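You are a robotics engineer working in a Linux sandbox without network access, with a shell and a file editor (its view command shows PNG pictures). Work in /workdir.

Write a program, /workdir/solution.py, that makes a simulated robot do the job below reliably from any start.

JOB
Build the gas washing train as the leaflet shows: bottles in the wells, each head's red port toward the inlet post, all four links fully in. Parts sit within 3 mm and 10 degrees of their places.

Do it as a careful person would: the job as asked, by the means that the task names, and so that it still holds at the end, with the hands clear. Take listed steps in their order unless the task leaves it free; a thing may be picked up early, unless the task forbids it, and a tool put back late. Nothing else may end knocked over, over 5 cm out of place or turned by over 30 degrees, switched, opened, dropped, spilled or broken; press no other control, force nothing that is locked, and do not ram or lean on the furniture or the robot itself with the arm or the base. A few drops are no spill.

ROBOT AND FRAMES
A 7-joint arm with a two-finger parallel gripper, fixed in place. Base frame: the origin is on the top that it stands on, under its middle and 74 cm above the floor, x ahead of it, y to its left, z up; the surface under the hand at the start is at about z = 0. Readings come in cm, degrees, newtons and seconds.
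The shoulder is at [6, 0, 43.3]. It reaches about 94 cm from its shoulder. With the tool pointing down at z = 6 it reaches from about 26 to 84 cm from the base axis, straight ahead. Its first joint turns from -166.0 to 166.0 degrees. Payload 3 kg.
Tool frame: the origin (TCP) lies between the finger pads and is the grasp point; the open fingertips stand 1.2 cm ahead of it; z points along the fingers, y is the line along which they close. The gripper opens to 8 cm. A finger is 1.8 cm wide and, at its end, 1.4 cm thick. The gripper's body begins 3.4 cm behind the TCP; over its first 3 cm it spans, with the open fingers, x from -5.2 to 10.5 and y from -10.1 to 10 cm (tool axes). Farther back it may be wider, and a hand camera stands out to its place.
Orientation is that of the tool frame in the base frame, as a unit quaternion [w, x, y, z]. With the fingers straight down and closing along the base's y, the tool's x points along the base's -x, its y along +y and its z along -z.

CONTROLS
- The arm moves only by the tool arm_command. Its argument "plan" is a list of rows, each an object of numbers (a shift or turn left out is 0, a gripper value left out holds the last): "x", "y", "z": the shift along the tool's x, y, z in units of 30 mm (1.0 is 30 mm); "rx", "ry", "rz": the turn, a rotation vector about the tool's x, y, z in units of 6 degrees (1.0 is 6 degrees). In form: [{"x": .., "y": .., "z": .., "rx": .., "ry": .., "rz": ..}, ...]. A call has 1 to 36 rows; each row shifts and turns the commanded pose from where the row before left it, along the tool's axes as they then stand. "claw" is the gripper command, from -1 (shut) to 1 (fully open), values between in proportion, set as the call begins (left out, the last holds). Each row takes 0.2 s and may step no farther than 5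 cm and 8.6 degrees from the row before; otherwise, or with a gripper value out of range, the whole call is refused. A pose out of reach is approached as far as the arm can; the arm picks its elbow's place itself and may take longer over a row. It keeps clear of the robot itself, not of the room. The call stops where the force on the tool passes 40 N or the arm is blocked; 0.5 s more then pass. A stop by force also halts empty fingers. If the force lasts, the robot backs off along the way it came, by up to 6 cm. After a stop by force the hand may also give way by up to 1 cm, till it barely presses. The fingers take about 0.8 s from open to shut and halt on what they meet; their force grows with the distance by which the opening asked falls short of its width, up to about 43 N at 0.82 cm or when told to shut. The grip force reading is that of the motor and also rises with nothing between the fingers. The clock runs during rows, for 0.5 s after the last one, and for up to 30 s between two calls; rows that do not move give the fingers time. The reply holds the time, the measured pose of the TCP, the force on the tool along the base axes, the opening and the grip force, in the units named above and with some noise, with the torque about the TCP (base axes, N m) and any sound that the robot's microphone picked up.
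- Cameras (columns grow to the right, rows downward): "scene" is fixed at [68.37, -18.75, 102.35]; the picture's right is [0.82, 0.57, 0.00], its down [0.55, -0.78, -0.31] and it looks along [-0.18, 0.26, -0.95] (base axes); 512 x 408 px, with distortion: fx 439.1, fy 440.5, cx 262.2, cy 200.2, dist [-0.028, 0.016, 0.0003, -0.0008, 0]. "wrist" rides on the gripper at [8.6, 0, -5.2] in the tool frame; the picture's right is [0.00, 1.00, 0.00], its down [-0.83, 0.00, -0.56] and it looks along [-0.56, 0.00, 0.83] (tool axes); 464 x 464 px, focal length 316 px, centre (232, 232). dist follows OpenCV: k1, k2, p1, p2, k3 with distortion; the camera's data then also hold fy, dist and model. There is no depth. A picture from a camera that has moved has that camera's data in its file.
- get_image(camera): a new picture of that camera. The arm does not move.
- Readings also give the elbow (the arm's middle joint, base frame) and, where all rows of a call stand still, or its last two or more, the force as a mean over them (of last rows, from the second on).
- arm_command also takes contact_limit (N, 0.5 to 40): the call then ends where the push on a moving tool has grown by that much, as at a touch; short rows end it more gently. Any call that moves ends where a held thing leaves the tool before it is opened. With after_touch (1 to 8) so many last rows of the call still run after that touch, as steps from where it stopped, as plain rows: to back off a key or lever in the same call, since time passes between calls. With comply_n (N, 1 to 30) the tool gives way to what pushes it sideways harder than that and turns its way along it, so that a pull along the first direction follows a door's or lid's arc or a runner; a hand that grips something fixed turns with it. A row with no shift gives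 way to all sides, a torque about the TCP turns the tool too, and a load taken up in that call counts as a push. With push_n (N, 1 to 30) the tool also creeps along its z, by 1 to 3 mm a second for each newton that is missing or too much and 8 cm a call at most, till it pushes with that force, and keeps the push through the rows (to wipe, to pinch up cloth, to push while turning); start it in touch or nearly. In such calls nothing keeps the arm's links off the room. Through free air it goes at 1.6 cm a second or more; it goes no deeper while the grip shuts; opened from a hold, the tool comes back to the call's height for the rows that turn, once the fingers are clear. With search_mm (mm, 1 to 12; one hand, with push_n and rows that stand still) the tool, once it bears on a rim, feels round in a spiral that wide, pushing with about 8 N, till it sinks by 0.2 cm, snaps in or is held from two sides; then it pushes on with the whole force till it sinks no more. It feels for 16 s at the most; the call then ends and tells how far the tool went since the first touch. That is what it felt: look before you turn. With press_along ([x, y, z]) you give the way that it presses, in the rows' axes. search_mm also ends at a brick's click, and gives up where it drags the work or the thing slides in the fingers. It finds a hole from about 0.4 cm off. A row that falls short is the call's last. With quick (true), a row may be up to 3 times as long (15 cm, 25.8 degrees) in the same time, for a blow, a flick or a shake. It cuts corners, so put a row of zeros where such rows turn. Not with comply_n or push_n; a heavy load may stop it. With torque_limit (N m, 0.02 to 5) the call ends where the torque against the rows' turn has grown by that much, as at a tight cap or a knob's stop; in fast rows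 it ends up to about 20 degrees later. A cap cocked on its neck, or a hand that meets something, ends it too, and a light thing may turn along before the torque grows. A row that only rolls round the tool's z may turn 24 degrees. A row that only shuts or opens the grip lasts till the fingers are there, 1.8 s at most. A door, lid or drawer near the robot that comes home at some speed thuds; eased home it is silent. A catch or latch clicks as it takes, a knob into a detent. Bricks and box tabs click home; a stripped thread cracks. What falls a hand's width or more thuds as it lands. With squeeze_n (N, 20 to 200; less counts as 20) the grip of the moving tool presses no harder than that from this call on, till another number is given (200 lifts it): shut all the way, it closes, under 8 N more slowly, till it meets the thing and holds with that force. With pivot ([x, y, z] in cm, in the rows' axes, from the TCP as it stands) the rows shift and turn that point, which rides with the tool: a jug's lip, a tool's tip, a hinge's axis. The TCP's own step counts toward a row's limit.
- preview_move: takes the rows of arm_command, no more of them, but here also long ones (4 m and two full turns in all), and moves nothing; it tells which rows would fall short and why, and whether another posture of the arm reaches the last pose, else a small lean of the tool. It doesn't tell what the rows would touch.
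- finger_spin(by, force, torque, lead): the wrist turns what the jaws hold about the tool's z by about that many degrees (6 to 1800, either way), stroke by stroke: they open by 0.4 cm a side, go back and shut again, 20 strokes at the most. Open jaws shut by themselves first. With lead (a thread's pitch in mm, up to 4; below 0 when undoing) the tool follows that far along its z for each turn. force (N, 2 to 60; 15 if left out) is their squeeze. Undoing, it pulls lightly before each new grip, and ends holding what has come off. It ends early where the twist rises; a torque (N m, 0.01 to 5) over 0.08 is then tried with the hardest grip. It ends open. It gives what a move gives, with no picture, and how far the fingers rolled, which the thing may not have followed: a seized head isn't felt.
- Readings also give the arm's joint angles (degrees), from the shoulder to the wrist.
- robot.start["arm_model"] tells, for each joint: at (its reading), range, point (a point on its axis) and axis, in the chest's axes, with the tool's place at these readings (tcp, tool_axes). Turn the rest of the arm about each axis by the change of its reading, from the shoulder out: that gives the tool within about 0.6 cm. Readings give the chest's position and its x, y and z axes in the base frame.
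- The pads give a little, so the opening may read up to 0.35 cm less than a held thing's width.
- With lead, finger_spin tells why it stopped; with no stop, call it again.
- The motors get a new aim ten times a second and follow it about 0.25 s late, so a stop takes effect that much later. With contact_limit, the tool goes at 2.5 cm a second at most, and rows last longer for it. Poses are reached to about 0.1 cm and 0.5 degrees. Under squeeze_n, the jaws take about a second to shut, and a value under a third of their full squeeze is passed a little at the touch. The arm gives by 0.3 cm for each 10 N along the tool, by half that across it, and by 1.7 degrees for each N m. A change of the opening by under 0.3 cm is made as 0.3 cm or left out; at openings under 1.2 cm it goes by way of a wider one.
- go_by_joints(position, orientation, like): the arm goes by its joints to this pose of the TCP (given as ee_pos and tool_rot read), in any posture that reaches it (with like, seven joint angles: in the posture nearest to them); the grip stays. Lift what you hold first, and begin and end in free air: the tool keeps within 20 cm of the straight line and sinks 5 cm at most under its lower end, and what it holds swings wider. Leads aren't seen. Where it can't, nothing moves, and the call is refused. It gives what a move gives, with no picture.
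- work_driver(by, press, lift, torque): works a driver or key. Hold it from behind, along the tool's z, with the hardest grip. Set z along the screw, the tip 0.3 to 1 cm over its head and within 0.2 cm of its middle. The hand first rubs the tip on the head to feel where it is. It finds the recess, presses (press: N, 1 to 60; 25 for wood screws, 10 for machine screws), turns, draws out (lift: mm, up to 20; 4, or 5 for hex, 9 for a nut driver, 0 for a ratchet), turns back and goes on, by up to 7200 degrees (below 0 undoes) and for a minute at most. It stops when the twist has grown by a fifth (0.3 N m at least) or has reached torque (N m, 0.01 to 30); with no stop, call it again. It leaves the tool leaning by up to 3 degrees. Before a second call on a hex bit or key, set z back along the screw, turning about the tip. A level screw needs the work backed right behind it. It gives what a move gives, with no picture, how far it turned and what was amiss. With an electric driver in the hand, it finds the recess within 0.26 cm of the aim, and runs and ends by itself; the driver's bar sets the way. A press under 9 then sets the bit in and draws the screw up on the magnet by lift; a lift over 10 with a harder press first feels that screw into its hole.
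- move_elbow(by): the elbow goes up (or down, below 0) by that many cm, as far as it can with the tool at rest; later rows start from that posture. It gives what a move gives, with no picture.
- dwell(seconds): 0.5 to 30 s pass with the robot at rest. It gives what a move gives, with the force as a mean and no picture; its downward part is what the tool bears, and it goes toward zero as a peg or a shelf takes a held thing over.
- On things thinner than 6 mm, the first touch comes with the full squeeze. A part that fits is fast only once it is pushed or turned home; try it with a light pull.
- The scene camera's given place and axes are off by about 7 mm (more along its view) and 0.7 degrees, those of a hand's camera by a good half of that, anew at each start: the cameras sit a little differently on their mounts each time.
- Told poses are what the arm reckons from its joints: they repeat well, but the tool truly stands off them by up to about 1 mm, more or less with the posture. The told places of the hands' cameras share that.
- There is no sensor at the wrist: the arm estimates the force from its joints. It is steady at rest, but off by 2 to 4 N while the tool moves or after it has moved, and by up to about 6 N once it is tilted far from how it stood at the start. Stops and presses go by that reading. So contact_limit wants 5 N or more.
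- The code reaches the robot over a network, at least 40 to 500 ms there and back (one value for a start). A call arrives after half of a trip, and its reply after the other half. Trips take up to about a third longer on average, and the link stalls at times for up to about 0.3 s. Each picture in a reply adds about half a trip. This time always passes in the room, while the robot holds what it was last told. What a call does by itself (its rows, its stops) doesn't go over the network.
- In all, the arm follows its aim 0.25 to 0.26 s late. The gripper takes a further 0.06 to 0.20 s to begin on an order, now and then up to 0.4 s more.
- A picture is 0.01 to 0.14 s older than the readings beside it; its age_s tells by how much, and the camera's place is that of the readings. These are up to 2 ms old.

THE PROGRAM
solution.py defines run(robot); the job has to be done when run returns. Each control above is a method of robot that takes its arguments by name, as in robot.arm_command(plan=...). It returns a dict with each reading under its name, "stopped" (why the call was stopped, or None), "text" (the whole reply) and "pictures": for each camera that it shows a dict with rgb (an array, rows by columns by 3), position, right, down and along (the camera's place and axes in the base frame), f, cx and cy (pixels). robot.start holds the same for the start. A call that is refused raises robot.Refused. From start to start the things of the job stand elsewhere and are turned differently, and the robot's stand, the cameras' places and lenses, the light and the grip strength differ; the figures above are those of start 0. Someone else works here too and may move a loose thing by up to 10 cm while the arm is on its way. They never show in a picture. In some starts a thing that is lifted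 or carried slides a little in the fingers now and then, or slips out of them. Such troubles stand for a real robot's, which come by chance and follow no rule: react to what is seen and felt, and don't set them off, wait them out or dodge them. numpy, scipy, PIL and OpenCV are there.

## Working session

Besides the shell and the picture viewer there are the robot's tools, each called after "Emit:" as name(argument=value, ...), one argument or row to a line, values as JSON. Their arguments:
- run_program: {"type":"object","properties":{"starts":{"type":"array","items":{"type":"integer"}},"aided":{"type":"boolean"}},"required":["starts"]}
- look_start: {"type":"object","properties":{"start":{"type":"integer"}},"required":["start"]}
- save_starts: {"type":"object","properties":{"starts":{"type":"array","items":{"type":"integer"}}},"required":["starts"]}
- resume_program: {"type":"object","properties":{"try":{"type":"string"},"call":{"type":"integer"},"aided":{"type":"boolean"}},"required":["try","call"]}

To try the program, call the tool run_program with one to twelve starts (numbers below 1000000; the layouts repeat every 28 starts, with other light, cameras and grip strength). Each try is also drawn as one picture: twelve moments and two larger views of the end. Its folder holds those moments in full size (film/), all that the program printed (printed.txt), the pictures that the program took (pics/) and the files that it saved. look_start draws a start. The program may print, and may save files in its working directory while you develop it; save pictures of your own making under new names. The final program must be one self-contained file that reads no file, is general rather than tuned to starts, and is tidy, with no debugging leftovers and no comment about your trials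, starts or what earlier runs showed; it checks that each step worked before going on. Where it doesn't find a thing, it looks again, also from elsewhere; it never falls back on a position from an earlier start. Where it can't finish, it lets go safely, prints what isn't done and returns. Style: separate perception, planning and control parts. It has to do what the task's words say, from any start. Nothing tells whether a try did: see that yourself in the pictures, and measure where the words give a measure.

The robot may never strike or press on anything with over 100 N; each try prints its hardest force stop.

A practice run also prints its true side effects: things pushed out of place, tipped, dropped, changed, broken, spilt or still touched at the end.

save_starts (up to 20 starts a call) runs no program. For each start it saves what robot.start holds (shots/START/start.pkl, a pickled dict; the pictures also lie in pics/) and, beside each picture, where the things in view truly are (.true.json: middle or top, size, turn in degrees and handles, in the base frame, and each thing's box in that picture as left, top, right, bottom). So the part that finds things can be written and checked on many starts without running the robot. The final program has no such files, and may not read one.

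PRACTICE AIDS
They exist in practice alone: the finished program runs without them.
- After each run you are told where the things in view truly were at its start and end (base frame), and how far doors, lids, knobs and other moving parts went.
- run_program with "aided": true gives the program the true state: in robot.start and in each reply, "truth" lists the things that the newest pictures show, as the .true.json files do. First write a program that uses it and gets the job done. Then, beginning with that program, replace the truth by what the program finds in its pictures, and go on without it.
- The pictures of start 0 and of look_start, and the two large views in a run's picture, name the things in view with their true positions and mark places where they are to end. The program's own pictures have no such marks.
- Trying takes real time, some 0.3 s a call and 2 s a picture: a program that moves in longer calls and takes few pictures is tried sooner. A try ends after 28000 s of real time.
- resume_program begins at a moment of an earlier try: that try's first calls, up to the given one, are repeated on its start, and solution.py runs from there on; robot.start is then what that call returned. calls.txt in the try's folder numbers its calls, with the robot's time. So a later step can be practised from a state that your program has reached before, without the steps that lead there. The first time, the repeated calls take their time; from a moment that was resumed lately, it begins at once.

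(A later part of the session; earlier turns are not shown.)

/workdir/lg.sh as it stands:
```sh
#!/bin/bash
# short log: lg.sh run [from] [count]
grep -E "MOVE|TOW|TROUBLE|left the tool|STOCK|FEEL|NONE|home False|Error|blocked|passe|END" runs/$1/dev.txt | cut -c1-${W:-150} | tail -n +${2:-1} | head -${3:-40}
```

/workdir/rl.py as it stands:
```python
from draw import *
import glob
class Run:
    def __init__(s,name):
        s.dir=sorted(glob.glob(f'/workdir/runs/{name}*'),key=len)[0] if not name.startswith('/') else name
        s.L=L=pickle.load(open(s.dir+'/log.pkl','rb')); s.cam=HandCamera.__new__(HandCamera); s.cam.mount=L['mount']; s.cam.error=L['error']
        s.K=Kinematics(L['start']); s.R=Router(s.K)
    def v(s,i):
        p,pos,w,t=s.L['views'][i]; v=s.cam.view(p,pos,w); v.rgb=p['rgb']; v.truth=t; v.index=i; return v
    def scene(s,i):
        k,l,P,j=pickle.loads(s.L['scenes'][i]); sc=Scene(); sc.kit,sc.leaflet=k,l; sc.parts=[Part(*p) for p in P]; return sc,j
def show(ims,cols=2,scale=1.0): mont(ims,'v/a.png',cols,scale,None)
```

View /workdir/v/a.png

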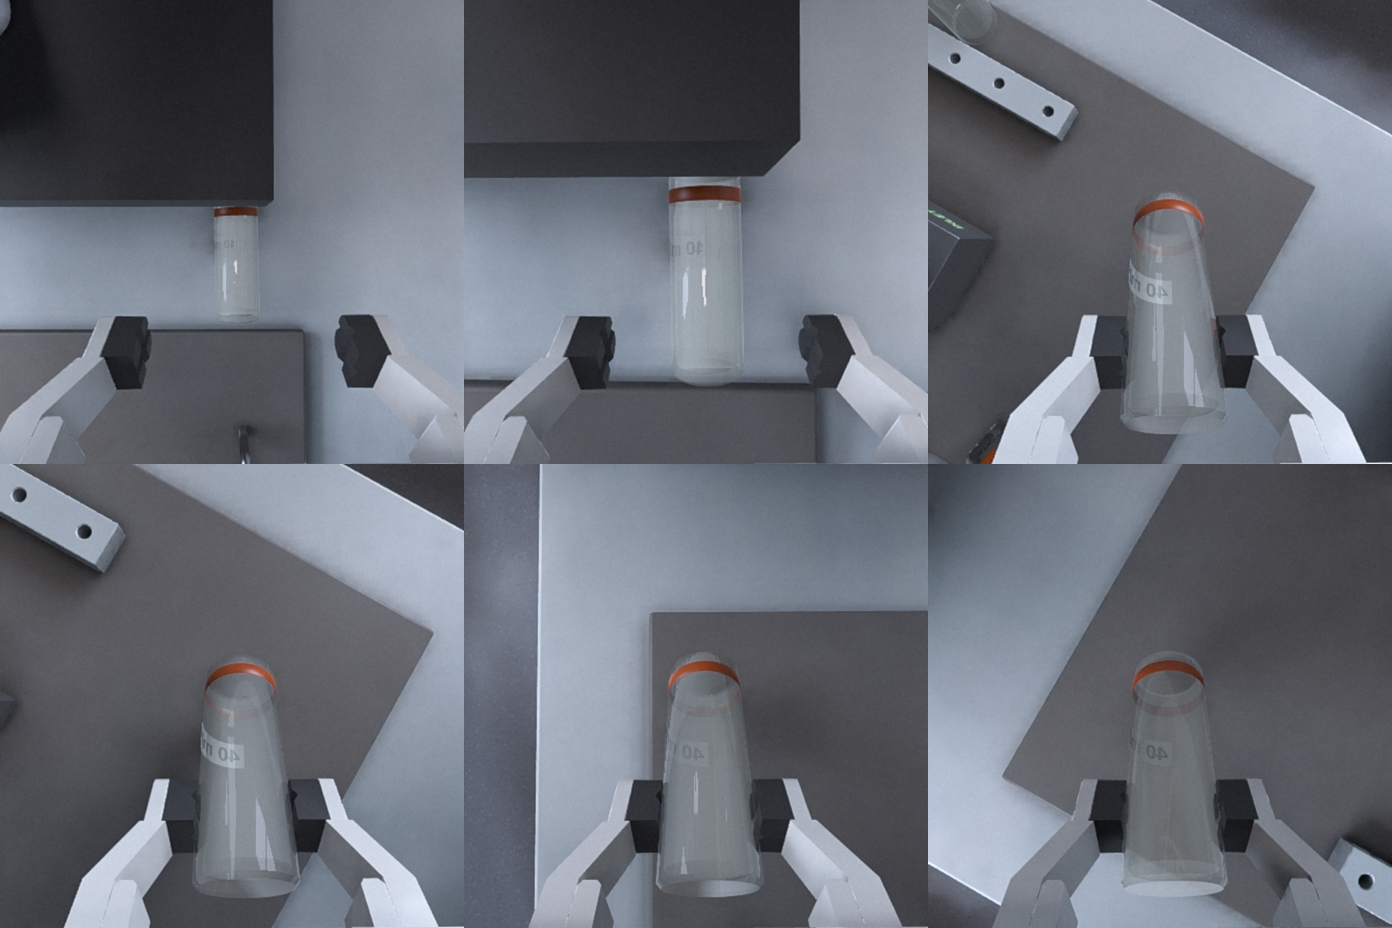

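```bash
cd /workdir; cat src/b3_parts.py
```

```text
# How far a fit lets a part be off: along three axes in cm, and about them in degrees.
FREE, LEVEL, SLIDING = (1, 1, 1, 20, 20, 20), (1, 1, 0, 0, 0, 20), (1, 1, 0, 0, 0, 0)
SNUG, HELD, SWUNG = (0.3, 0.3, 0.3, 2, 2, 5), (0.03, 0.06, 0.1, 0, 0), (0.05, 0.06, 0.3, 0, 5)


def grip_outline(view, frame):
    """The edges of a link's blue grip that form its outline in a view."""
    eye, core = carry(inverse(frame), view.eye) - GRIP_Z * UP, GRIP_HALF - GRIP_ROUNDING
    curves = []
    for along, (a, b) in enumerate(((1, 2), (2, 0), (0, 1))):
        for side_a, side_b in itertools.product((-1, 1), repeat=2):
            if (side_a * eye[a] > core[a]) != (side_b * eye[b] > core[b]):
                points, tangents = np.zeros((5, 3)), np.tile(np.eye(3)[along], (5, 1))
                points[:, along] = np.linspace(-0.95, 0.95, 5) * core[along]
                points[:, a], points[:, b] = side_a * core[a], side_b * core[b]
                out = unit(np.cross(tangents, eye - points))
                out *= np.sign((out * points).sum(1, keepdims=True))
                curves.append((points + GRIP_ROUNDING * out + GRIP_Z * UP, tangents, out))
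    return joined(curves)


def tube_root(view, frame):
    """Where the tube enters the end of a link's grip that faces the camera."""
    end = np.sign(carry(inverse(frame), view.eye)[0]) * GRIP_HALF[0]
    spokes = circle(1.0, 24)[:, ::-1]
    points = spokes * LEG_RADIUS + (end, 0, GRIP_Z)
    sight = unit(carry(inverse(frame), view.eye) - points)
    plain = ((sight * spokes).sum(1) > 0.25) & (np.abs(sight[:, 0]) > 0.4)
    return points[plain], np.cross([1, 0, 0], spokes)[plain], spokes[plain]


def leg_lines(view, frame):
    """The middle lines of a link's legs."""
    points = np.array([(x, 0, z) for x in (-LEG_X, LEG_X) for z in np.linspace(0.4, LEG_LENGTH - 0.3, 4)])
    return points, np.tile(UP, (len(points), 1)), unit(np.cross(UP, carry(inverse(frame), view.eye) - points))


def band_line(view, frame, edge=0):
    """The middle line of a bottle's blue band, or its lower (-1) or upper (1) edge.

    These are its near side, and its far side as seen through the mouth.
    """
    points, tangents, spokes = ring(BAND_RADIUS, (0, 0, BAND_Z + edge * BAND_WIDTH / 2), 36)
    sight = unit(carry(inverse(frame), view.eye) - points)
    facing = (sight * spokes).sum(1)
    plain = (facing > 0.22) | ((facing < -0.3) & (sight[:, 2] > 0.4))
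    return points[plain], tangents[plain], np.tile(UP * (edge or 1), (plain.sum(), 1))


def end_edge(view, frame, radius, z, end, x=0.0):
    """The stretch of a cylinder's lower (end = -1) or upper (1) edge that belongs to its outline."""
    points, tangents, spokes = ring(radius, (x, 0, z), 20)
    sight = unit(carry(inverse(frame), view.eye) - points)
    outer = (sight * spokes).sum(1) * np.sign(sight[:, 2] * end) < -0.4
    return points[outer], tangents[outer], spokes[outer]


def side_outline(kind, view, frame):
    """The outline of a part's round pieces, as seen from the side."""
    if kind == "bottle":
        return joined([flanks(view, frame, BOTTLE_RADIUS, np.linspace(0.6, BAND_Z - 1.2, 7)),
                       end_edge(view, frame, BOTTLE_RADIUS, 0, -1), end_edge(view, frame, BOTTLE_RADIUS, BOTTLE_HEIGHT, 1)])
    if kind == "link":
        return joined([end_edge(view, frame, LEG_RADIUS - 0.04, 0, -1, x) for x in (-LEG_X, LEG_X)])
    return joined([flanks(view, frame, HEAD_RADIUS, np.linspace(-1.7, -0.3, 4)),
                   end_edge(view, frame, PLUG_RADIUS - 0.15, 0.1 - PLUG_END, -1),
                   flanks(view, frame, TUBE_RADIUS - 0.06, np.linspace(0.4 - HEAD_LENGTH, -5, 6), -PORT_OFFSET)])


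def port_outline(view, frame, x, red, reach, solids):
    """The red ring round a port, or the edge of a plain port."""
    if red:
        return trace_outline(view, view.red_edge, frame, ring(RED_RADIUS, (x, 0, 0), 20), reach, "fall", 0.03, solids)
    return trace_outline(view, view.light, frame, ring(PORT_RADIUS, (x, 0, 0), 14), reach, "rise", 0.04, solids)


def side_on(view, frame, least):
    """Whether a view looks across the frame's z axis, by at least that angle."""
    return least < angle_between(view.eye - frame[:3, 3], frame[:3, 2]) < 180 - least


def part_outlines(kind, view, frame, reach, solids):
    """What a view shows of a part: the outline of its coloured mark first, then its other lines."""
    scale = view.scale(Part(kind, frame).mark)
    reach, close = max(2.0, reach * scale), scale > 24

    def trace(image, curve, pattern, least, hiding=()):
        return trace_outline(view, image, frame, curve, reach, pattern, least, [*solids, *hiding])

    if kind == "link":
        grip = part_solids(kind, frame)[-1:]
        outlines = [trace(view.blue_edge, grip_outline(view, frame), "fall", 0.025)]
        if close:
            outlines += [trace(view.blue_edge, tube_root(view, frame), "rise", 0.025),
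                         trace(view.light, side_outline(kind, view, frame), "step", 0.012, part_solids(kind, frame))]
        elif side_on(view, frame, 25):
            outlines.append(trace(view.busy, leg_lines(view, frame), 2 * LEG_RADIUS * scale + 1, 0.12, grip))
    elif kind == "bottle":
        lean = np.sin(np.radians(angle_between(view.eye - carry(frame, BAND_Z * UP), frame[:3, 2])))
        if BAND_WIDTH * scale * lean > 7:
            outlines = [trace(view.blue_edge, joined([band_line(view, frame, edge) for edge in (-1, 1)]), "fall", 0.01)]
        else:
            outlines = [trace(view.blue_edge, band_line(view, frame), 0.8 * BAND_WIDTH * scale * lean, 0.012)]
        if side_on(view, frame, 15 if close else 30):
            outlines.append(trace(view.light, side_outline(kind, view, frame), "step", 0.012))
    else:
        outlines = [trace_outline(view, view.light, frame, top_rim(view, frame, (0, 0, 0)), reach, "fall", 0.04, solids)]
        if angle_between(view.eye - frame[:3, 3], frame[:3, 2]) < 78:
            outlines = [port_outline(view, frame, x, x < 0, reach, solids) for x in (-PORT_OFFSET, PORT_OFFSET)] + outlines
        if close:
            outlines.append(trace(view.light, side_outline(kind, view, frame), "step", 0.012, part_solids(kind, frame)[:1]))
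    return outlines


def fit_part(kind, views, frame, solids, freedom=FREE, reaches=(0.5, 0.25, 0.12), pivot=None):
    """Fits a part's pose to the views. Returns it with its agreement."""
    mark = Part(kind, frame).mark
    views = [v for v in views if v.covers(v.project(mark))]

    def tracer(guess, reach):
        return [o for view in views for o in part_outlines(kind, view, guess, reach, solids)]

    frame = fit_pose(frame, tracer, reaches, freedom, pose(mark) if pivot is None else pivot)
    return frame, agreement(kind, views, frame, solids)


def agreement(kind, views, frame, solids):
    """The shares of a part's mark and of its other lines that the views show where they belong."""
    close, sought = np.zeros(2), np.zeros(2)
    for view in views:
        allowed = 0.7 + 0.04 * view.scale(Part(kind, frame).mark)
        for index, outline in enumerate(part_outlines(kind, view, frame, 0.25, solids)):
            close[min(index, 1)] += (np.abs(outline.misfit(frame)) < allowed).sum()
            sought[min(index, 1)] += outline.sought
    return close / (sought + 4)


def directions(count):
    """Unit vectors spread evenly over the sphere."""
    z = np.linspace(1, -1, count)
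    around = np.arange(count) * np.pi * (3 - np.sqrt(5))
    return np.c_[np.sqrt(1 - z * z) * np.cos(around), np.sqrt(1 - z * z) * np.sin(around), z]


def unrest(kind, frames, solids):
    """How far a part would stick in the solids or float above them, for each frame."""
    points = np.concatenate([s.surface(2.2) for s in part_solids(kind, np.eye(4))])
    placed = points @ frames[:, :3, :3].transpose(0, 2, 1) + frames[:, None, :3, 3]
    upright = frames[:, 2, 2] > 0.95
    gaps = [s.distance(placed).min(1) for s in solids]
    return np.abs(np.min([np.where(upright & s.holed, np.maximum(g, 0), g) for s, g in zip(solids, gaps)], axis=0))


def leaders(frames, scores, count, apart):
    """The best frames whose z axes are that many degrees apart."""
    kept = []
    for frame in frames[np.argsort(-scores)[:200]]:
        if len(kept) < count and all(angle_between(frame[:3, 2], other[:3, 2]) > apart for other in kept):
            kept.append(frame)
    return kept


def guess_link(views, spot, solids):
    """Likely poses of a link whose grip shows as the spot."""
    point = locate_grip(views, spot, solids) if spot.thickness > 0.28 * spot.length else None
    if point is None:
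        return []
    views = [v for v in views if v.sees(point, solids)]
    spins = np.array([turn("z", yaw) @ shift(z=-GRIP_Z) for yaw in range(0, 180, 15)])
    frames = (np.array([frame_along(point, z) for z in directions(260)])[:, None] @ spins).reshape(-1, 4, 4)
    frames = frames[unrest("link", frames, [s for s in solids if s.distance(point) < 6]) < 0.7]
    if not len(frames):
        return []
    corners = np.array(list(itertools.product((-0.9, 0.9), repeat=3))) * GRIP_HALF + GRIP_Z * UP
    tube = [(x, 0, z) for x in (-LEG_X, LEG_X) for z in (0.3, 1.1, 1.9, 2.7, 3.3)]
    blue = [v.blue_mask for v in views]
    metal = [cv2.GaussianBlur(v.busy * (1 - spread(b, 1.0)), (0, 0), 0.2 * v.scale(point)) for v, b in zip(views, blue)]
    return leaders(frames, evidence(views, blue, frames, corners) + evidence(views, metal, frames, tube), 4, 35)


def guess_bottle(views, spot, solids):
    """Likely poses of a bottle, standing or lying, whose band shows as the spot."""
    guesses = []
    for level in (BOARD_TOP + BAND_Z, BOARD_TOP + BOTTLE_RADIUS + 0.8):
        point = spot.at_height(level)
        near = [v for v in views if v.sees(point, solids)]
        if not near or not 1.2 < spot.length * np.linalg.norm(point - spot.view.eye) < 5.5:
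            continue
        if level > BAND_Z:
            centres = [spot.at_height(floor + BAND_Z) for floor in (0, BOARD_TOP, WELL_FLOOR)]
            steps, axes = np.arange(-1.8, 1.81, 0.2), [np.eye(4)]
        else:
            centres = [spot.at_height(z + 0.8) - 0.8 * UP for z in BOTTLE_RADIUS + np.arange(0, 2.6, 0.5)]
            steps = np.arange(-1.2, 1.21, 0.3)
            axes = [turn("z", yaw) @ turn("y", lean) for yaw in range(0, 180, 15) for lean in (72, 90, 108)]
        places = np.array([pose(centre + (x, y, 0)) for centre in centres for x in steps for y in steps])
        frames = (places[:, None] @ np.array(axes)).reshape(-1, 4, 4)
        bands = [spread(v.blue_mask - cv2.morphologyEx(v.blue_mask, cv2.MORPH_OPEN, disc(0.45 * v.scale(point))), 1.0)
                 for v in near]
        best = frames[evidence(near, bands, frames, circle(BOTTLE_RADIUS, 14)).argmax()]
        if level > BAND_Z:
            guesses.append(best @ shift(z=-BAND_Z))
            continue
        for flip, lean in itertools.product((0, 180), (72, 90)):
            guess = pose(best[:3, 3]) @ turn("z", heading(best[:3, 2]) + flip) @ turn("y", lean) @ shift(z=-BAND_Z)
            guesses += [guess] if guess[2, 3] > 0.3 else []
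    return guesses


@dataclass
class Spot:
    """A blue patch in a view; its length and thickness are angles in radians."""
    view: View
    ray: np.ndarray
    length: float
    thickness: float

    def at_height(self, z):
        return self.view.eye + np.multiply.outer((z - self.view.eye[2]) / min(self.ray[2], -0.05), self.ray)

    def belongs_to(self, part):
        """Whether it is a part's blue mark, or that mark mirrored in a link's legs."""
        points, allowed = part.mark[None], {"link": 1.6, "bottle": 2.0, "head": 0.0}[part.kind]
        if part.kind == "link" and self.thickness * np.linalg.norm(part.mark - self.view.eye) < 2.5 * LEG_RADIUS:
            points = np.r_[points, carry(part.pose, [(x, 0, z) for x in (-LEG_X, LEG_X) for z in (0.8, 2.6)])]
        return np.linalg.norm(np.cross(points - self.view.eye, self.ray), axis=1).min() < allowed

    def is_print(self, leaflet):
        sheet = inverse(leaflet @ turn("x", LEAFLET_SLOPE))
        eye, ray = carry(sheet, self.view.eye), sheet[:3, :3] @ self.ray
        depth = -eye[2] / min(ray[2], -0.01)
        x, y, _ = eye + depth * ray
        known = np.linalg.norm(np.subtract(LEAFLET_PRINTS, (x, y)), axis=1).min() < 1.3
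        return abs(x) < LEAFLET_WIDTH / 2 and 0 < y < LEAFLET_LENGTH and (known or self.length * depth < 2.1)


def blue_spots(view):
    """The blue patches in a view."""
    mask = ((view.blue_mask > 0.25) & (view.hidden == 0)).astype(np.uint8)
    inside, spots = cv2.distanceTransform(mask, cv2.DIST_L2, 3), []
    count, labels, boxes, _ = cv2.connectedComponentsWithStats(mask)
    for label in range(1, count):
        if boxes[label, cv2.CC_STAT_AREA] >= 14:
            pixels = np.argwhere(labels == label)[:, ::-1]
            middle, sides, _ = cv2.minAreaRect(pixels.astype(np.float32))
            sizes = np.array([max(sides), 2 * inside[pixels[:, 1], pixels[:, 0]].max() - 1]) / view.focal[0]
            spots.append(Spot(view, view.ray(middle), *sizes))
    return spots


def locate_grip(views, spot, solids):
    """Where along a spot's ray the other views show a link's grip as well, or None."""
    points = spot.at_height(np.arange(0.5, TRAIN_TOP + 5, 0.15))
    ranges = np.linalg.norm(points - spot.view.eye, axis=1)
    fitting = (np.abs(spot.thickness * ranges - 1.6) < 0.9) & (np.min([s.distance(points) for s in solids], 0) > 0.35)
    fitting &= np.min([s.distance(points) for s in solids], 0) < 5
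    points, score = points[fitting], np.zeros(fitting.sum())
    for view in views if len(points) else ():
        if angle_between(view.eye - points[0], -spot.ray) > 7:
            blue = cv2.GaussianBlur(view.blue_mask, (0, 0), 0.45 * view.scale(points[0]))
            score += (sample(blue, view.project(points)) - 0.3) * view.sees(points, solids)
    return points[score.argmax()] if len(points) and score.max() > 0.2 else None


def best_fit(kind, views, guesses, solids):
    """The part that the views bear out best, starting from each guess, or None."""
    best, best_score = None, 0.75
    for guess in guesses:
        frame, (mark, lines) = fit_part(kind, views, guess, solids)
        score = mark + 0.5 * lines - 0.5 * max(0, unrest(kind, frame[None], solids)[0] - 0.3)
        if score > best_score:
            best, best_score = Part(kind, frame), score
    return best


def strange_spots(view, scene):
    """The blue patches in a view that neither the known parts nor the leaflet account for."""
    spots = [spot for spot in blue_spots(view) if not any(spot.belongs_to(part) for part in scene.parts)]
    return [spot for spot in spots if scene.leaflet is None or not spot.is_print(scene.leaflet)]


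def find_blue_parts(views, scene):
    """The links and bottles that the views show besides the scene's parts, and the spots left unexplained."""
    spots = sorted((s for v in views for s in strange_spots(v, scene)), key=lambda s: -s.length * s.thickness)
    solids, known = scene.screens(), list(scene.parts)
    for kind, guess in (("link", guess_link), ("bottle", guess_bottle)):
        for spot in spots:
            if not any(spot.belongs_to(part) for part in known):
                part = best_fit(kind, views, guess(views, spot, solids), solids)
                if part and all(np.linalg.norm(part.mark - other.mark) > 1.2 for other in known):
                    known.append(part)
    return known[len(scene.parts):], [s for s in spots if not any(s.belongs_to(part) for part in known)]


def find_head(views, site, solids):
    """The pose of a head that stands upright at about the site, or None."""
    views = [v for v in views if v.sees(site[:3, 3], solids)]
    if not views:
        return None
    steps = np.arange(-1.3, 1.31, 0.1)
    frames = frames_around(pose(site[:3, 3]), steps, steps, [0])
    red = frames[evidence(views, [v.red_mask for v in views], frames, circle(RED_RADIUS - 0.12, 10)).argmax()]
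    yaw = heading(site[:3, 3] - red[:3, 3])
    fits = [fit_part("head", views, red @ turn("z", yaw + aside) @ shift(x=PORT_OFFSET), solids, LEVEL, (0.25, 0.12))
            for aside in (0, -18, 18)]
    frame, (mark, lines) = max(fits, key=lambda fit: fit[1].sum())
    return frame if mark > 0.4 and lines > 0.15 else None


def in_sight(part, view, solids):
    """Whether a view has most of a part's mark in it. A bottle's band doesn't show from straight above."""
    if part.kind == "bottle" and not side_on(view, part.pose @ shift(z=BAND_Z), 22):
        return False
    radius = {"bottle": BAND_RADIUS, "head": PORT_OFFSET + RED_RADIUS, "link": GRIP_HALF[0]}[part.kind]
    points = part.mark + circle(radius, 12) @ part.pose[:3, :3].T
    return view.sees(points, solids).mean() > 0.55


def find_again(part, view, solids):
    """The pose of a part that a view shows at about its known place, or None."""
    if part.kind == "head" and part.upright:
        return find_head([view], part.pose, solids)
    frame, (mark, _) = fit_part(part.kind, [view], part.pose, solids, LEVEL)
    return frame if mark > 0.3 else None


def resting_poses(part, level):
    """The part's pose made exact for each way it can rest on something level; level is the table's height."""
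    frame, poses = part.pose, []
    if part.tilt < 14:
        floors = {"bottle": (0, BOARD_TOP, WELL_FLOOR), "link": (0, BOARD_TOP, TRAIN_TOP - PORT_DEPTH),
                  "head": (RACK_TOP + HEAD_HEIGHT, TRAIN_TOP)}[part.kind]
        poses = [shift(*part.mark[:2], level + z) @ turn("z", heading(frame[:3, 0])) for z in floors]
    elif abs(part.tilt - 90) < 14 and (part.kind == "bottle" or part.kind == "link" and abs(frame[2, 1]) > 0.99):
        height, back = (BOTTLE_RADIUS, BAND_Z) if part.kind == "bottle" else (GRIP_HALF[1], GRIP_Z)
        flat = turn("z", heading(frame[:3, 2])) @ turn("y", 90) @ turn("z", -90 * np.sign(frame[2, 1] or 1))
        poses = [shift(*part.mark[:2], level + z + height) @ flat @ shift(z=-back) for z in (0, BOARD_TOP)]
    return [p for p in poses if abs(Part(part.kind, p).mark[2] - part.mark[2]) < 0.3]


def settle(part, views, scene):
    """Refits a part, knowing that it rests on something level, if the views allow for that."""
    solids = scene.screens(without=[part])
    free = agreement(part.kind, views, part.pose, solids)
    part.level = False
    for guess in resting_poses(part, scene.kit[2, 3]):
        frame, shares = fit_part(part.kind, views, guess, solids, (1, 1, 0.1, 0, 0, 20), (0.2, 0.12))
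        frame[2, 3] = guess[2, 3]
        if part.upright or (shares.sum() > free.sum() - 0.15 and unrest(part.kind, frame[None], solids)[0] < 0.15):
            part.pose, part.level = frame, True
    if part.kind == "bottle" and not part.upright:
        part.pose = frame_along(part.pose[:3, 3], part.pose[:3, 2])


def fit_held(kind, view, frame):
    """The pose of a part that the fingers took at the frame, or None. It may have slid or swung between the pads."""
    view = view.without_fingers()
    across = view.tool[:3, 1]
    level = unit(np.cross(across, UP))
    pivot = pose(view.tool[:3, 3], np.c_[level, across, np.cross(level, across)])
    best, best_score, slides = None, 0.4, (0, 0.3, 0.6, 0.9, 1.2, 1.6)
    for freedom, starts, doubt, enough in (
            (HELD, [(0, 0)], 0.0, 0.85), (HELD, [(slide, 0) for slide in slides[1:]], 0.03, 0.62),
            (SWUNG, itertools.product(slides[::2], (0, -7, 7, -15, 15, -25, 25)), 0.15, 0)):
        for slide, lean in starts:
            guess = pivot @ shift(z=-slide) @ turn("y", lean) @ inverse(pivot) @ frame
            other, (mark, lines) = fit_part(kind, [view], guess, [], (*freedom, 3 * (kind == "head")), pivot=pivot)
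            if mark + 0.3 * lines - doubt > best_score:
                best, best_score = other, mark + 0.3 * lines - doubt
        if best_score > enough:
            break
    return best


def locate_ring(views, point, trace):
    """Where a ring near the point really is, or None. trace(view, frame, reach) finds its outline."""
    def tracer(frame, reach):
        return [trace(view, frame, max(2.0, reach * view.scale(point))) for view in views]

    frame = fit_pose(pose(point), tracer, (0.3, 0.2, 0.1), SLIDING, pose(point))
    close = sum((np.abs(o.misfit(frame)) < 1.2).sum() for o in tracer(frame, 0.15))
    return frame[:3, 3] if close >= 8 * len(views) else None


def locate_port(views, point, red, solids):
    return locate_ring(views, point, lambda view, frame, reach: port_outline(view, frame, 0, red, reach, solids))


def locate_well(views, point, solids):
    return locate_ring(views, point, lambda view, frame, reach: trace_outline(
        view, view.light, frame, ring(WELL_RADIUS, count=32), reach, "step", 0.025, solids))


def is_gone(part, view, solids):
    """Whether a view looks right at the place of a link's grip or a bottle's band and shows no blue."""
    if part.kind == "link":
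        points = part.mark + circle(0.3, 6)
    elif part.kind == "bottle" and side_on(view, part.pose @ shift(z=BAND_Z), 22):
        points = carry(part.pose, band_line(view, part.pose)[0])
    else:
        return False
    if len(points) < 6 or not view.sees(points, solids).all():
        return False
    return sample(spread(view.blue_mask, 1.0), view.project(points)).mean() < 0.08
```

```bash
cd /workdir; cat src/b2_fit.py; sed -n 1,100p src/b1_view.py
```

```text
@dataclass
class Outline:
    """Points of a model's outline, and where a picture shows that outline."""
    view: View
    points: np.ndarray
    normals: np.ndarray
    pixels: np.ndarray
    sought: int

    def misfit(self, frame, camera=None):
        return ((self.view.project(carry(frame, self.points), camera) - self.pixels) * self.normals).sum(1)


def outline_normals(view, frame, points, tangents, outward):
    """The pixels of model points, and the outline's outward normals in the picture."""
    pixels = view.project(carry(frame, points))
    along = unit(view.project(carry(frame, points + 0.01 * tangents)) - pixels)
    normals = np.c_[along[:, 1], -along[:, 0]]
    side = ((view.project(carry(frame, points + 0.01 * outward)) - pixels) * normals).sum(1)
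    return pixels, normals * np.where(side < 0, -1, 1)[:, None]


def trace_outline(view, image, frame, curve, reach, pattern, least, solids=()):
    """Searches across a curve (points, tangents, outward) for a pattern in the image.

    The pattern is "rise" or "fall" (going outward), "step" (either), or a stripe's width in pixels.
    """
    shown = view.sees(carry(frame, curve[0]), solids)
    points = curve[0][shown]
    pixels, normals = outline_normals(view, frame, *(column[shown] for column in curve))
    if isinstance(pattern, str):
        kernel = np.array([-0.5, -0.5, 0, 0.5, 0.5]) * (-1 if pattern == "fall" else 1)
    else:
        inner, outer = 2 * int(max(pattern, 2)) + 1, 4 + int(pattern / 3)
        kernel = np.r_[np.full(outer, -0.5 / outer), np.full(inner, 1 / inner), np.full(outer, -0.5 / outer)]
    steps, rim = int(2 * reach), len(kernel) // 2
    offsets = np.arange(-steps - rim, steps + rim + 1) / 2
    profile = sample(image, pixels[:, None] + normals[:, None] * offsets[None, :, None])
    response, offsets = correlate1d(profile, kernel, axis=1)[:, rim:-rim], offsets[rim:-rim]
    if pattern == "step":
        response = np.abs(response)
    best = (response * (1 - 0.4 * (offsets / reach) ** 2)).argmax(1).clip(1, len(offsets) - 2)
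    before, peak, after = (response[np.arange(len(best)), best + i] for i in (-1, 0, 1))
    fine = offsets[best] + 0.5 * np.clip((after - before) / np.maximum(4 * peak - 2 * (before + after), 1e-6), -1, 1)
    found = peak > least
    return Outline(view, points[found], normals[found], (pixels + normals * fine[:, None])[found], len(points))


def ring(radius, centre=(0, 0, 0), count=24):
    spokes = circle(1.0, count)
    return spokes * radius + centre, np.cross(UP, spokes), spokes


def joined(curves):
    return tuple(np.concatenate(column) for column in zip(*curves))


def flanks(view, frame, radius, heights, x=0.0):
    """The two straight sides of the outline of a cylinder along the frame's z."""
    eye = (carry(inverse(frame), view.eye) - [x, 0, 0]) * [1, 1, 0]
    cosine = min(radius / max(np.linalg.norm(eye), 1e-6), 1.0)
    curves = []
    for side in (-1, 1):
        out = unit(eye) * cosine + side * np.cross(UP, unit(eye)) * np.sqrt(1 - cosine ** 2)
        points = np.outer(heights, UP) + out * radius + [x, 0, 0]
        curves.append((points, np.tile(UP, (len(points), 1)), np.tile(out, (len(points), 1))))
    return joined(curves)


def fit_pose(frame, tracer, reaches, freedom, pivot):
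    """Fits a frame to the outlines that tracer(frame, reach) finds, for each reach in turn.

    freedom: how far the frame is expected to be off along and about the axes of the frame `pivot`.
    """
    back, freedom = inverse(pivot) @ frame, np.asarray(freedom, float)
    free, values = np.flatnonzero(freedom), np.zeros(6)

    def placed(x):
        values[free] = x
        return pivot @ nudge(values) @ back

    def misfit(x):
        candidate = placed(x)
        return np.concatenate([o.misfit(candidate) for o in outlines] + [x / freedom[free]])

    x, outlines = np.zeros(len(free)), []
    for reach in reaches:
        outlines = tracer(frame, reach)
        if sum(len(o.points) for o in outlines) < 8:
            break
        for _ in range(3):
            errors = misfit(x)
            slopes = np.array([(misfit(x + step) - errors) / step.sum() for step in np.diag(freedom[free] * 1e-3)]).T
            weights = 1 / np.sqrt(1 + (errors / max(0.7, reach / 3)) ** 2)
            weights[-len(free):] = 1
            x = x - np.linalg.lstsq(slopes * weights[:, None], errors * weights, rcond=None)[0]
        frame = placed(x)
    return frame


def kit_outlines(view, kit, reach):
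    """The strip's holes, the wells and the inlet post's top in a picture."""
    holes = joined([ring(STRIP_HOLE_RADIUS, (x, STRIP_Y, STRIP_TOP), 12) for x in STRIP_HOLES])
    wells = joined([ring(WELL_RADIUS, (x, 0, BLOCK_TOP), 16) for x in WELL_X])
    return [trace_outline(view, view.light, kit, holes, reach, "rise", 0.08),
            trace_outline(view, view.light, kit, wells, reach, "step", 0.025),
            trace_outline(view, view.light, kit, top_rim(view, kit, (POST_X, 0, TRAIN_TOP)), reach, "fall", 0.08)]


def top_rim(view, frame, centre):
    """The far half of a head's top edge, which stands out against what lies behind it."""
    points, tangents, spokes = ring(HEAD_RADIUS - 0.02, centre - 0.04 * UP, 36)
    far = (unit(carry(inverse(frame), view.eye) - points) * spokes).sum(1) < 0
    return points[far], tangents[far], spokes[far]


def match_strip(view, kit):
    """The kit's frame as this picture alone puts the strip's holes, or None if it shows too few."""
    holes = np.array([(x, STRIP_Y, STRIP_TOP) for x in STRIP_HOLES])
    holes = holes[view.shows(view.project(carry(kit, holes)))]
    if len(holes) < 4:
        return None
    steps = np.arange(-1.4, 1.41, 0.1)
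    frames = [kit @ shift(x, y + STRIP_Y) @ turn("z", yaw) @ shift(y=-STRIP_Y)
              for x in steps for y in steps for yaw in np.arange(-2, 2.1, 0.5)]
    probe = holes[:, None] + np.r_[[[0, 0, 0]], circle(0.65, 6)]
    grey = sample(view.grey, view.project(np.array([carry(frame, probe) for frame in frames])))
    depth = np.clip(grey[..., 1:].min(-1) - grey[..., 0], 0, 1.2).sum(1)
    return frames[depth.argmax()] if depth.max() > 1.5 else None


def calibrate(views, kit):
    """Fits the kit's frame and the error of the hand camera's mount together, to pictures from many sides."""
    holes = np.array([(x, STRIP_Y, STRIP_TOP) for x in STRIP_HOLES])
    outlines = []
    for view in views:
        matched = match_strip(view, kit)
        if matched is not None:
            pixels = view.project(carry(matched, holes))
            shown = view.shows(pixels)
            outlines += [Outline(view, holes[shown], np.tile(n, (shown.sum(), 1)), pixels[shown], 0) for n in np.eye(2)]
    if len(outlines) < 6:
        return None, None

    def misfit(x):
        frame, mount = kit @ nudge(x[6:]), nudge(x[:6])
        expected = x / [0.5, 0.5, 0.5, 0.5, 0.5, 0.5, 2, 2, 0.03, 0.01, 0.01, 2]
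        return np.concatenate([o.misfit(frame, o.view.told @ mount) for o in outlines] + [expected])

    x = np.zeros(12)
    for reach in (0, 4, 2.5, 2):
        if reach:
            outlines = [o for view in views for o in kit_outlines(view, kit @ nudge(x[6:]), reach)]
        x = least_squares(misfit, x, loss="cauchy", f_scale=0.6 if reach else 3.0).x
        for view in views:
            view.correct(x[:6])
    return kit @ nudge(x[6:] * [1, 1, 1, 0, 0, 1]), x[:6]
# ======================================================================================
# Perception
# ======================================================================================


def camera_pose(picture):
    axes = Rotation.from_matrix(np.c_[picture["right"], picture["down"], picture["along"]])
    return pose(picture["position"], axes.as_matrix())


class View:
    """A picture, its camera, and the colour channels that the searches use."""

    def __init__(self, picture, told=None):
        self.told = camera_pose(picture) if told is None else told
        self.correct(np.zeros(6))
        self.focal = np.array([picture["f"], picture.get("fy", picture["f"])])
        self.centre = np.array([picture["cx"], picture["cy"]])
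        self.distortion = picture.get("dist")
        rgb = cv2.GaussianBlur(np.asarray(picture["rgb"], np.float32), (0, 0), 0.6)
        self.size = np.array(rgb.shape[1::-1])
        bright = rgb[rgb.mean(2) > np.percentile(rgb.mean(2), 70)]
        tint = np.median(bright / bright.mean(1, keepdims=True), axis=0)
        red, green, blue = cv2.split(rgb / tint.astype(np.float32))
        self.grey = np.log((red + green + blue) / 3 + 12)
        self.light = (red + green + blue) / 3 / np.median(bright)
        self.blue_mask = np.clip(6 * (blue - np.maximum(red, green)) / (blue + 25) - 0.4, 0, 1)
        self.red_mask = np.clip(6 * (red - np.maximum(green, blue)) / (red + 25) - 0.5, 0, 1)
        self.blue_edge = (blue - (red + green) / 2) / np.median(bright)
        self.red_edge = (red - (green + blue) / 2) / np.median(bright)
        self.busy = np.clip(np.hypot(*np.gradient(self.grey)), 0, 0.08) / 0.08
        self.hidden = np.zeros(self.grey.shape, np.uint8)

    def correct(self, error):
        """Applies the camera's error on its mount: a shift and a turn in its own axes."""
        self.pose = self.told @ nudge(error)
        self.eye = self.pose[:3, 3]

    def project(self, points, camera=None):
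        camera = self.pose if camera is None else camera
        local = (np.asarray(points, float) - camera[:3, 3]) @ camera[:3, :3]
        flat = local[..., :2] / np.maximum(local[..., 2:], 0.5)
        if self.distortion is not None:
            k1, k2, p1, p2, k3 = self.distortion
            x, y = np.clip(flat[..., 0], -1.2, 1.2), np.clip(flat[..., 1], -1.2, 1.2)
            r = x * x + y * y
            gain = 1 + r * (k1 + r * (k2 + r * k3))
            flat = np.stack([x * gain + 2 * p1 * x * y + p2 * (r + 2 * x * x),
                             y * gain + p1 * (r + 2 * y * y) + 2 * p2 * x * y], -1)
        return np.where(local[..., 2:] > 0.5, flat * self.focal + self.centre, -1000.0)

    def ray(self, pixels):
        flat = (np.asarray(pixels, float) - self.centre) / self.focal
        return unit(np.concatenate([flat, np.ones(flat.shape[:-1] + (1,))], -1) @ self.pose[:3, :3].T)

    def scale(self, point):
        """Pixels per cm at a point."""
        return self.focal[0] / max((point - self.eye) @ self.pose[:3, 2], 1.0)

    def covers(self, pixels):
        return ((pixels > 2) & (pixels < self.size - 3)).all(-1)

    def shows(self, pixels):
        inside = self.covers(pixels)
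        index = np.where(inside[..., None], np.rint(pixels), 0).astype(int)
        return inside & (self.hidden[index[..., 1], index[..., 0]] == 0)

    def sees(self, points, solids):
        """Which points are in the picture with nothing in front of them."""
        result = self.shows(self.project(points))
        for solid in solids:
            result &= ~solid.hides(self.eye, points)
        return result

    def without_fingers(self):
        """The view for what lies between the fingers, which they can't hide."""
        view = copy.copy(self)
        view.hidden = np.zeros_like(self.hidden)
        return view

    def hide(self, points):
        """Marks the convex outline of the points as hidden."""
        cv2.fillConvexPoly(self.hidden, cv2.convexHull(np.rint(self.project(points)).astype(np.int32)), 1)


class HandCamera:
    """Turns pictures from the hand's camera into views that agree with the arm's readings."""

    def __init__(self, picture, tool):
        self.mount = inverse(tool) @ camera_pose(picture)
        self.error = None

    def view(self, picture, position, opening):
        tool = pose(position, camera_pose(picture)[:3, :3] @ self.mount[:3, :3].T)
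        view = View(picture, tool @ self.mount)
        view.tool, slack = tool, 0.5
        if self.error is not None:
            view.correct(self.error)
            slack = 0.1
        for side, (near, far) in itertools.product((-1, 1), ((0, 4), (4, 8))):
```

```bash
cd /workdir; grep -B7 -A2 "TROUBLE" runs/021_start57/dev.txt | cut -c1-190 | head -40; echo; grep -A14 "link (31.[0-9]* 7" runs/021_start41/dev.txt | grep -v "^.*#[0-9]*     \|POSTURE" | cut -c1-190 | tail -42
```

```text
 237.6 #127   held v38 [0.81 0.7 ] d [ 0.    0.   -0.01] rot [-0. -0. -0.] ERR[ 0.    0.02 -0.02] tt0 w 3.1
 241.2 #129   stop: stopped in row 9: the force on the tool changed by as much as was aske F [0.1, -1.2, 1.0] w 3.1 at [54.49, 13.61, 9.38]
 241.2 #129   home True off [0.08 0.02 0.04] F [ 0.1 -1.2  1. ]
 244.4 #132   confirm v39 bottle  [0.86 0.  ] d [ 0.03 -0.01  0.  ] (-0.00 -0.06 2.20 t0.0 y50.9) ERR[-0.01  0.    0.  ] tt0
 244.4 #132 MOVE 3 bottle (-32.22 6.39 1.61 t90.7 y0.6) PARK (-26.65 -3.78 2.60 t90.0 y30.0) PINCH w3.2 lean 35/36 cost 2.1 2.7 cpu 6
 255.2 #136   confirm v40 bottle  [0.42 0.44] d [ 0.13 -0.09  0.  ] (-32.09 6.43 1.61 t90.7 y1.6) ERR[ 0.01  0.01 -0.03] tt90
 255.2 #136   forget bottle (-32.21 6.40 1.62 t90.5 y-64.8)
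 255.2 #136 TROUBLE a bottle is no longer where it was
 258.8 #140   POSTURE [-8, -5, -1, 144, -4, 82, -8] got [1, -5, -9, 144, -5, 82, -8]
 261.0 #142   forget bottle (-47.49 4.90 3.23 t100.3 y-170.4)
--
 269.3 #148     bottle (-0.82 11.48 1.46 t79.5 y90.3) 
 269.3 #148     bottle (-32.19 6.42 1.62 t91.7 y1.1) 
 269.3 #148 MOVE 4 bottle (-32.19 6.42 1.62 t91.7 y1.1) PARK (-28.22 -13.15 2.60 t90.0 y120.0) PINCH w3.2 lean 6/2 cost 2.5 2.1 cpu 8
 282.6 #152   confirm v47 bottle  [0.76 0.57] d [-0.11 -0.01  0.  ] (-32.30 6.41 1.62 t91.7 y1.1) ERR[-0.2   0.04 -0.1 ] tt90
 287.1 #154   confirm v48 bottle  [0.73 0.44] d [-0.13 -0.03  0.  ] (-32.31 6.44 1.70 t91.6 y-29.3) ERR[-0.21  0.03 -0.01] tt90
 294.6 #158   POSTURE [13, 4, 10, 164, -93, 11, -34] got [4, 4, 18, 164, -94, 12, -34]
 310.0 #170   stop: stopped in row 2: the force on the tool changed by as much as was aske F [0.2, 0.1, -0.6] w 3.08 at [26.66, 0.71, 7.67]
 310.0 #170 TROUBLE something was touched on the way
 328.5 #183   stop: stopped in row 3: the force on the tool changed by as much as was aske F [0.0, -0.2, 0.4] w 3.08 at [33.02, 2.44, 7.24]
 328.5 #183 TROUBLE something was touched on the way
 349.6 #195   stop: stopped in row 21: the force on the tool changed by as much as was ask F [-0.1, -0.7, 0.9] w 3.08 at [33.76, 6.16, 3.07]
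 352.8 #197   forget bottle (-20.20 -7.50 2.60 t90.0 y-180.0)

 126.7 #61 MOVE 1 bottle (-27.76 7.17 1.00 t0.0 y12.0) SEAT (0.00 0.00 2.20 t0.0 y-165.0)  w3.2 lean 0/0 cost 1.9 0.5 cpu 2
 137.3 #66   confirm v23 bottle  [0.86 0.  ] d [-0.02 -0.07  0.  ] (-27.79 7.10 1.00 t0.0 y2.3) ERR[-0.01  0.    0.09] tt0
 140.6 #68   confirm v24 bottle  [0.93 0.68] d [-0.  0.  0.] (-27.79 7.10 1.00 t0.0 y-3.5) ERR[-0.02  0.    0.09] tt0
 154.5 #78   held v25 [0.78 0.6 ] d [-0.01 -0.01 -0.04] rot [-0.  0.  0.] ERR[0.03 0.06 0.19] tt1 w 3.07
 154.5 #78    ring [ 0.05 -0.01  0.  ]
 154.5 #78   seat at (0.05 -0.01 2.20 t0.0 y-165.0)
 157.5 #81   held v26 [0.66 0.5 ] d [-0.02 -0.    0.02] rot [ 0.  0. -0.] ERR[-0.08  0.08  0.07] tt1 w 3.07
 160.8 #83   stop: stopped in row 9: the force on the tool changed by as much as was aske F [-1.2, -0.9, 1.0] w 3.07 at [54.51, 8.67, 9.55]
 160.8 #83   home True off [-0.01 -0.01  0.03] F [-1.2 -0.9  1. ]
 163.4 #86   confirm v27 bottle  [0.86 0.  ] d [-0.02 -0.01  0.  ] (0.03 -0.02 2.20 t0.0 y-174.1) ERR[0.   0.09 0.09] tt0
 163.4 #86 MOVE 2 bottle (-21.69 7.97 1.00 t0.0 y12.3) SEAT (5.60 0.00 2.20 t0.0 y165.0)  w3.2 lean 0/0 cost 0.8 0.1 cpu 1
 166.8 #89   confirm v28 bottle  [0.86 0.  ] d [ 0.02 -0.05  0.  ] (-21.66 7.91 1.00 t0.0 y4.8) ERR[0.01 0.02 0.09] tt0
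 170.1 #91   confirm v29 bottle  [0.9  0.56] d [ 0.   -0.02  0.  ] (-21.66 7.90 1.00 t0.0 y9.6) ERR[0.01 0.   0.09] tt0
--
 430.0 #298 MOVE 12 link (31.46 7.50 1.64 t90.0 y135.1) PARK (-22.65 -9.01 1.64 t90.0 y-150.0) PINCH w0.6 lean 25/25 cost 9.5 2.7 cpu 23
 457.1 #301   confirm v78 link  [0.79 0.08] d [-0.01  0.01  0.  ] (31.42 7.55 1.64 t90.0 y135.8) ERR[-0.08  0.15  0.03] tt90
 461.0 #303   confirm v79 link HIDDEN [0. 0.] d [0. 0. 0.] (31.42 7.55 1.64 t90.0 y135.8) ERR[-0.08  0.15  0.03] tt90
 464.3 #305   stop: stopped in row 10: the force on the tool changed by as much as was ask F [-0.3, -2.1, -2.5] w 4.56 at [88.02, 14.72, 3.25]
 467.1 #306   stop: stopped in row 11: the force on the tool changed by as much as was ask F [0.1, -2.1, -0.6] w 4.56 at [88.75, 14.98, 3.99]
 467.1 #306   forget link (31.42 7.55 1.64 t90.0 y135.8)
 467.1 #306 TROUBLE the hand met something on its way to the link
 478.3 #316   forget link (31.50 7.46 1.64 t90.0 y134.2)
 489.3 #323 STOCK 86 views; missing []
 489.3 #323 MOVE none
 489.3 #323   forget link (31.46 7.52 1.64 t90.0 y135.5)
 489.3 #323 TROUBLE no way was found to go on
 517.6 #329   forget link (31.43 7.51 1.64 t90.0 y136.0)
 528.5 #336 STOCK 92 views; missing []
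 528.5 #336 MOVE 14 link (31.45 7.52 1.64 t90.0 y135.5) PARK (-26.49 -9.85 1.64 t90.0 y-120.0) PINCH w0.6 lean 25/25 cost 8.9 2.7 cpu 21
 553.1 #339   confirm v92 link  [0.82 0.17] d [-0.04  0.03  0.  ] (31.38 7.59 1.64 t90.0 y136.3) ERR[-0.1   0.18  0.03] tt90
 557.0 #341   confirm v93 link HIDDEN [0. 0.] d [0. 0. 0.] (31.38 7.59 1.64 t90.0 y136.3) ERR[-0.1   0.18  0.03] tt90
 583.5 #356   stop: stopped in row 19: the force on the tool changed by as much as was ask F [0.0, -0.5, 1.2] w 0.51 at [29.12, 0.42, 2.49]
 587.0 #358   forget link (-26.49 -9.85 1.64 t90.0 y-120.0)
 603.3 #368 STOCK 99 views; missing []
 603.3 #368 MOVE 15 link (-26.18 -10.18 1.64 t90.0 y-119.8) PARK (-18.00 -14.50 1.00 t0.0 y60.0)  w4.4 lean 50/40 cost 1.0 2.6 cpu 3
 613.9 #373   confirm v99 link  [0.88 0.58] d [ 0.03 -0.06  0.  ] (-26.11 -10.16 1.64 t90.0 y-121.1) ERR[-0.01 -0.02  0.03] tt90
 617.4 #375   confirm v100 link  [0.79 0.7 ] d [-0.02 -0.01  0.  ] (-26.15 -10.20 1.64 t90.0 y-120.5) ERR[-0.03 -0.04  0.03] tt90
 624.5 #380   REFUSED [-19, 10, 4, 150, 12, 70, 6] -> [-20, 11, 4, 144, 9, 65, -173] [37.31 -6.28 20.  ] it found no way there; nothing moved
 631.3 #384   held v101 [0.62 0.74] d [ 0.02 -0.01  0.01] rot [-0. -0. -0.] ERR[ 0.    0.01 -0.04] tt0 w 4.26
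 634.4 #386   held v102 [0.76 0.74] d [-0.02  0.   -0.01] rot [-0.  0. -0.] ERR[0.03 0.01 0.06] tt0 w 4.26
 638.8 #388   stop: stopped in row 10: the force on the tool changed by as much as was ask F [-0.2, -0.7, 0.7] w 4.26 at [37.42, -6.29, 4.11]
 641.5 #391   confirm v103 link  [0.85 0.44] d [ 0.23 -0.06 -0.  ] (-17.77 -14.56 1.00 t0.0 y60.4) ERR[ 0.11 -0.06  0.04] tt0
```

```bash
cd /workdir; W=160 ./lg.sh 021_start69 10 16; grep -B6 -A1 "not in the fingers" runs/021_start69/dev.txt | cut -c1-190;  grep -B5 -A1 "TROUBLE a bottle" runs/021_start51/dev.txt | cut -c1-190; W=160 ./lg.sh 021_start29 23 30 | grep -A7 "link (32"
```

```text
 358.4 #192 MOVE 7 head (23.46 6.30 11.40 t0.0 y-28.1) SEAT (0.00 0.00 12.80 t0.0 y-0.0)  w3.4 lean 0/0 cost 2.0 1.0 cpu 0
 390.1 #214 MOVE 8 head (23.51 -12.30 11.40 t0.0 y22.5) SEAT (-5.60 0.00 12.80 t0.0 y-0.0)  w3.4 lean 0/0 cost 2.0 1.0 cpu 1
 422.2 #236 MOVE 9 link (0.50 -7.61 1.00 t0.0 y-81.5) SEAT (8.40 -0.00 11.60 t0.0 y180.0)  w1.3 lean 0/0 cost 1.1 0.2 cpu 0
 449.8 #256 MOVE 10 link (8.50 -8.21 1.00 t0.0 y141.0) SEAT (2.80 0.00 11.60 t0.0 y180.0)  w1.3 lean 30/30 cost 2.3 0.3 cpu 0
 478.4 #277 MOVE 11 link (11.85 8.94 1.00 t0.0 y31.0) SEAT (-2.80 -0.00 11.60 t0.0 y180.0)  w1.3 lean 15/15 cost 1.1 0.3 cpu 0
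 505.3 #298 MOVE none
 505.3 #298 TROUBLE no way was found to go on
 552.3 #312 STOCK 84 views; missing []
 552.3 #312 MOVE 13 link (31.46 7.52 1.64 t90.0 y134.9) PARK (-21.50 -12.20 1.64 t90.0 y180.0) PINCH w0.6 lean 24/24 cost 8.8 2.8 cpu 21
 588.6 #321 TROUBLE the link is not in the fingers
 618.6 #341 STOCK 92 views; missing []
 618.6 #341 MOVE none
 618.6 #341 TROUBLE no way was found to go on
 656.5 #353 STOCK 98 views; missing []
 656.5 #353 MOVE none
 656.5 #353 TROUBLE no way was found to go on
 552.3 #312     link (31.46 7.52 1.64 t90.0 y134.9) level
 552.3 #312 MOVE 13 link (31.46 7.52 1.64 t90.0 y134.9) PARK (-21.50 -12.20 1.64 t90.0 y180.0) PINCH w0.6 lean 24/24 cost 8.8 2.8 cpu 21
 577.5 #315   confirm v84 link  [0.79 0.25] d [-0.05  0.07  0.  ] (31.42 7.58 1.64 t90.0 y134.7) ERR[-0.07  0.08  0.04] tt90
 581.8 #317   confirm v85 link HIDDEN [0. 0.] d [0. 0. 0.] (31.42 7.58 1.64 t90.0 y134.7) ERR[-0.07  0.08  0.04] tt90
 585.9 #319   stop: stopped in row 10: the force on the tool changed by as much as was ask F [-1.8, 1.8, -0.5] w 4.25 at [87.41, 14.52, 2.82]
 588.6 #321   forget link (32.73 7.81 1.64 t90.0 y94.4)
 588.6 #321 TROUBLE the link is not in the fingers
 606.1 #334   forget link (30.91 7.50 1.92 t88.3 y-55.0)
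 246.6 #120     bottle (-20.73 -0.05 2.50 t89.8 y-120.0) 
 246.6 #120 MOVE 3 bottle (-20.73 -0.05 2.50 t89.8 y-120.0) PARK (-27.50 -7.30 2.60 t90.0 y180.0) PINCH w3.2 lean 14/14 cost 1.4 3.4 cpu 19
 269.4 #123   confirm v36 bottle  [0.88 0.79] d [-0.01 -0.02  0.  ] (-20.73 -0.07 2.50 t89.8 y-120.0) ERR[-0.17 -0.16 -0.08] tt90
 272.8 #125   confirm v37 bottle  [0. 0.] d [0.03 0.52 0.  ] (-18.94 -0.93 2.51 t89.9 y-52.9) ERR[-2.57  4.87 -0.09] tt90
 272.8 #125   forget bottle (-20.73 -0.05 2.51 t89.9 y-36.0)
 272.8 #125 TROUBLE a bottle is not where it should be
 283.8 #134   forget bottle (-15.42 -9.73 2.50 t91.3 y-13.3)
1030.7 #599 MOVE 21 link (32.36 -1.37 0.87 t88.8 y169.8) PARK (-22.65 -9.01 1.64 t90.0 y30.0) PINCH w1.8 lean 24/37 cost 8.4 2.5 cpu 15
1074.2 #616   stop: stopped in row 6: the held thing left the tool; the commanded pose is  F [1.1, 0.4, -1.7] w 0.0 at [33.83, 1.59, 9.23]
1074.2 #616 TROUBLE the link is not in the fingers
1096.1 #631 STOCK 175 views; missing []
1096.1 #631 MOVE 22 link (-22.72 -9.15 1.64 t90.0 y-151.1) PARK (-18.00 6.00 1.00 t0.0 y180.0)  w4.4 lean 50/40 cost 1.0 2.1 cpu 3
1137.8 #653 MOVE 23 link (-18.08 6.11 1.00 t0.0 y179.1) SEAT (-8.40 0.00 11.60 t0.0 y180.0)  w1.3 lean 0/0 cost 0.4 0.1 cpu 0
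1173.0 #679 END cpu 179
```

```bash
cd /workdir; ls *.py; cat res*.py 2>/dev/null | head -40; sed -n 296,308p runs/021_start41/calls.txt; cat t20.py
```

```text
base.py
build.py
dev.py
draw.py
ed.py
exp1.py
exp2.py
exp3.py
exp4.py
exp5.py
exp6.py
exp7.py
exp8.py
geo.py
lib.py
meas.py
mont.py
rl.py
slides.py
solution.py
summ.py
t1.py
t10.py
t11.py
t12.py
t13.py
t14.py
t15.py
t16.py
t17.py
t18.py
t19.py
t2.py
t20.py
t21.py
t22.py
t23.py
t24.py
t25.py
t26.py
t27.py
t28.py
t29.py
t3.py
t30.py
t31.py
t32.py
t33.py
t4.py
t5.py
t6.py
t7.py
t8.py
t9.py
truth.py
up.py
296 428.9 s arm_command
297 430.0 s arm_command
298 430.1 s get_image
299 454.2 s arm_command
300 457.1 s go_by_joints
301 457.1 s get_image
302 461.0 s arm_command
303 461.0 s get_image
304 461.8 s arm_command
305 464.3 s arm_command
306 467.1 s arm_command
307 468.6 s arm_command
308 469.9 s arm_command
from rl import *
import sys,time
for a in sys.argv[1:]:
    n,k=a.split(':'); r=Run(n); sc,q=r.scene(int(k)); P=Planner(r.R,sc); t0=time.time(); m=P.next_move(q)
    if m is None: print(a,'none',time.time()-t0); continue
    g=m.pick.grasp; d=lambda p:'%s t%.0f'%((inverse(sc.kit)@p)[:3,3].round(1),angle_between(p[:3,2],UP))
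    print(a,m.part.kind,d(m.part.pose),d(m.place.frame),'exact' if g.exact else 'pinch','w%.1f'%g.width,'lean %.0f/%.0f'%tuple(angle_between(v.tool[:3,2],-UP) for v in (m.pick,m.place)),'c %.1f %.1f'%(m.pick.cost,m.place.cost),m.pick.joints.round(),m.place.joints.round(),'%.0fs'%(time.time()-t0),flush=True)
```

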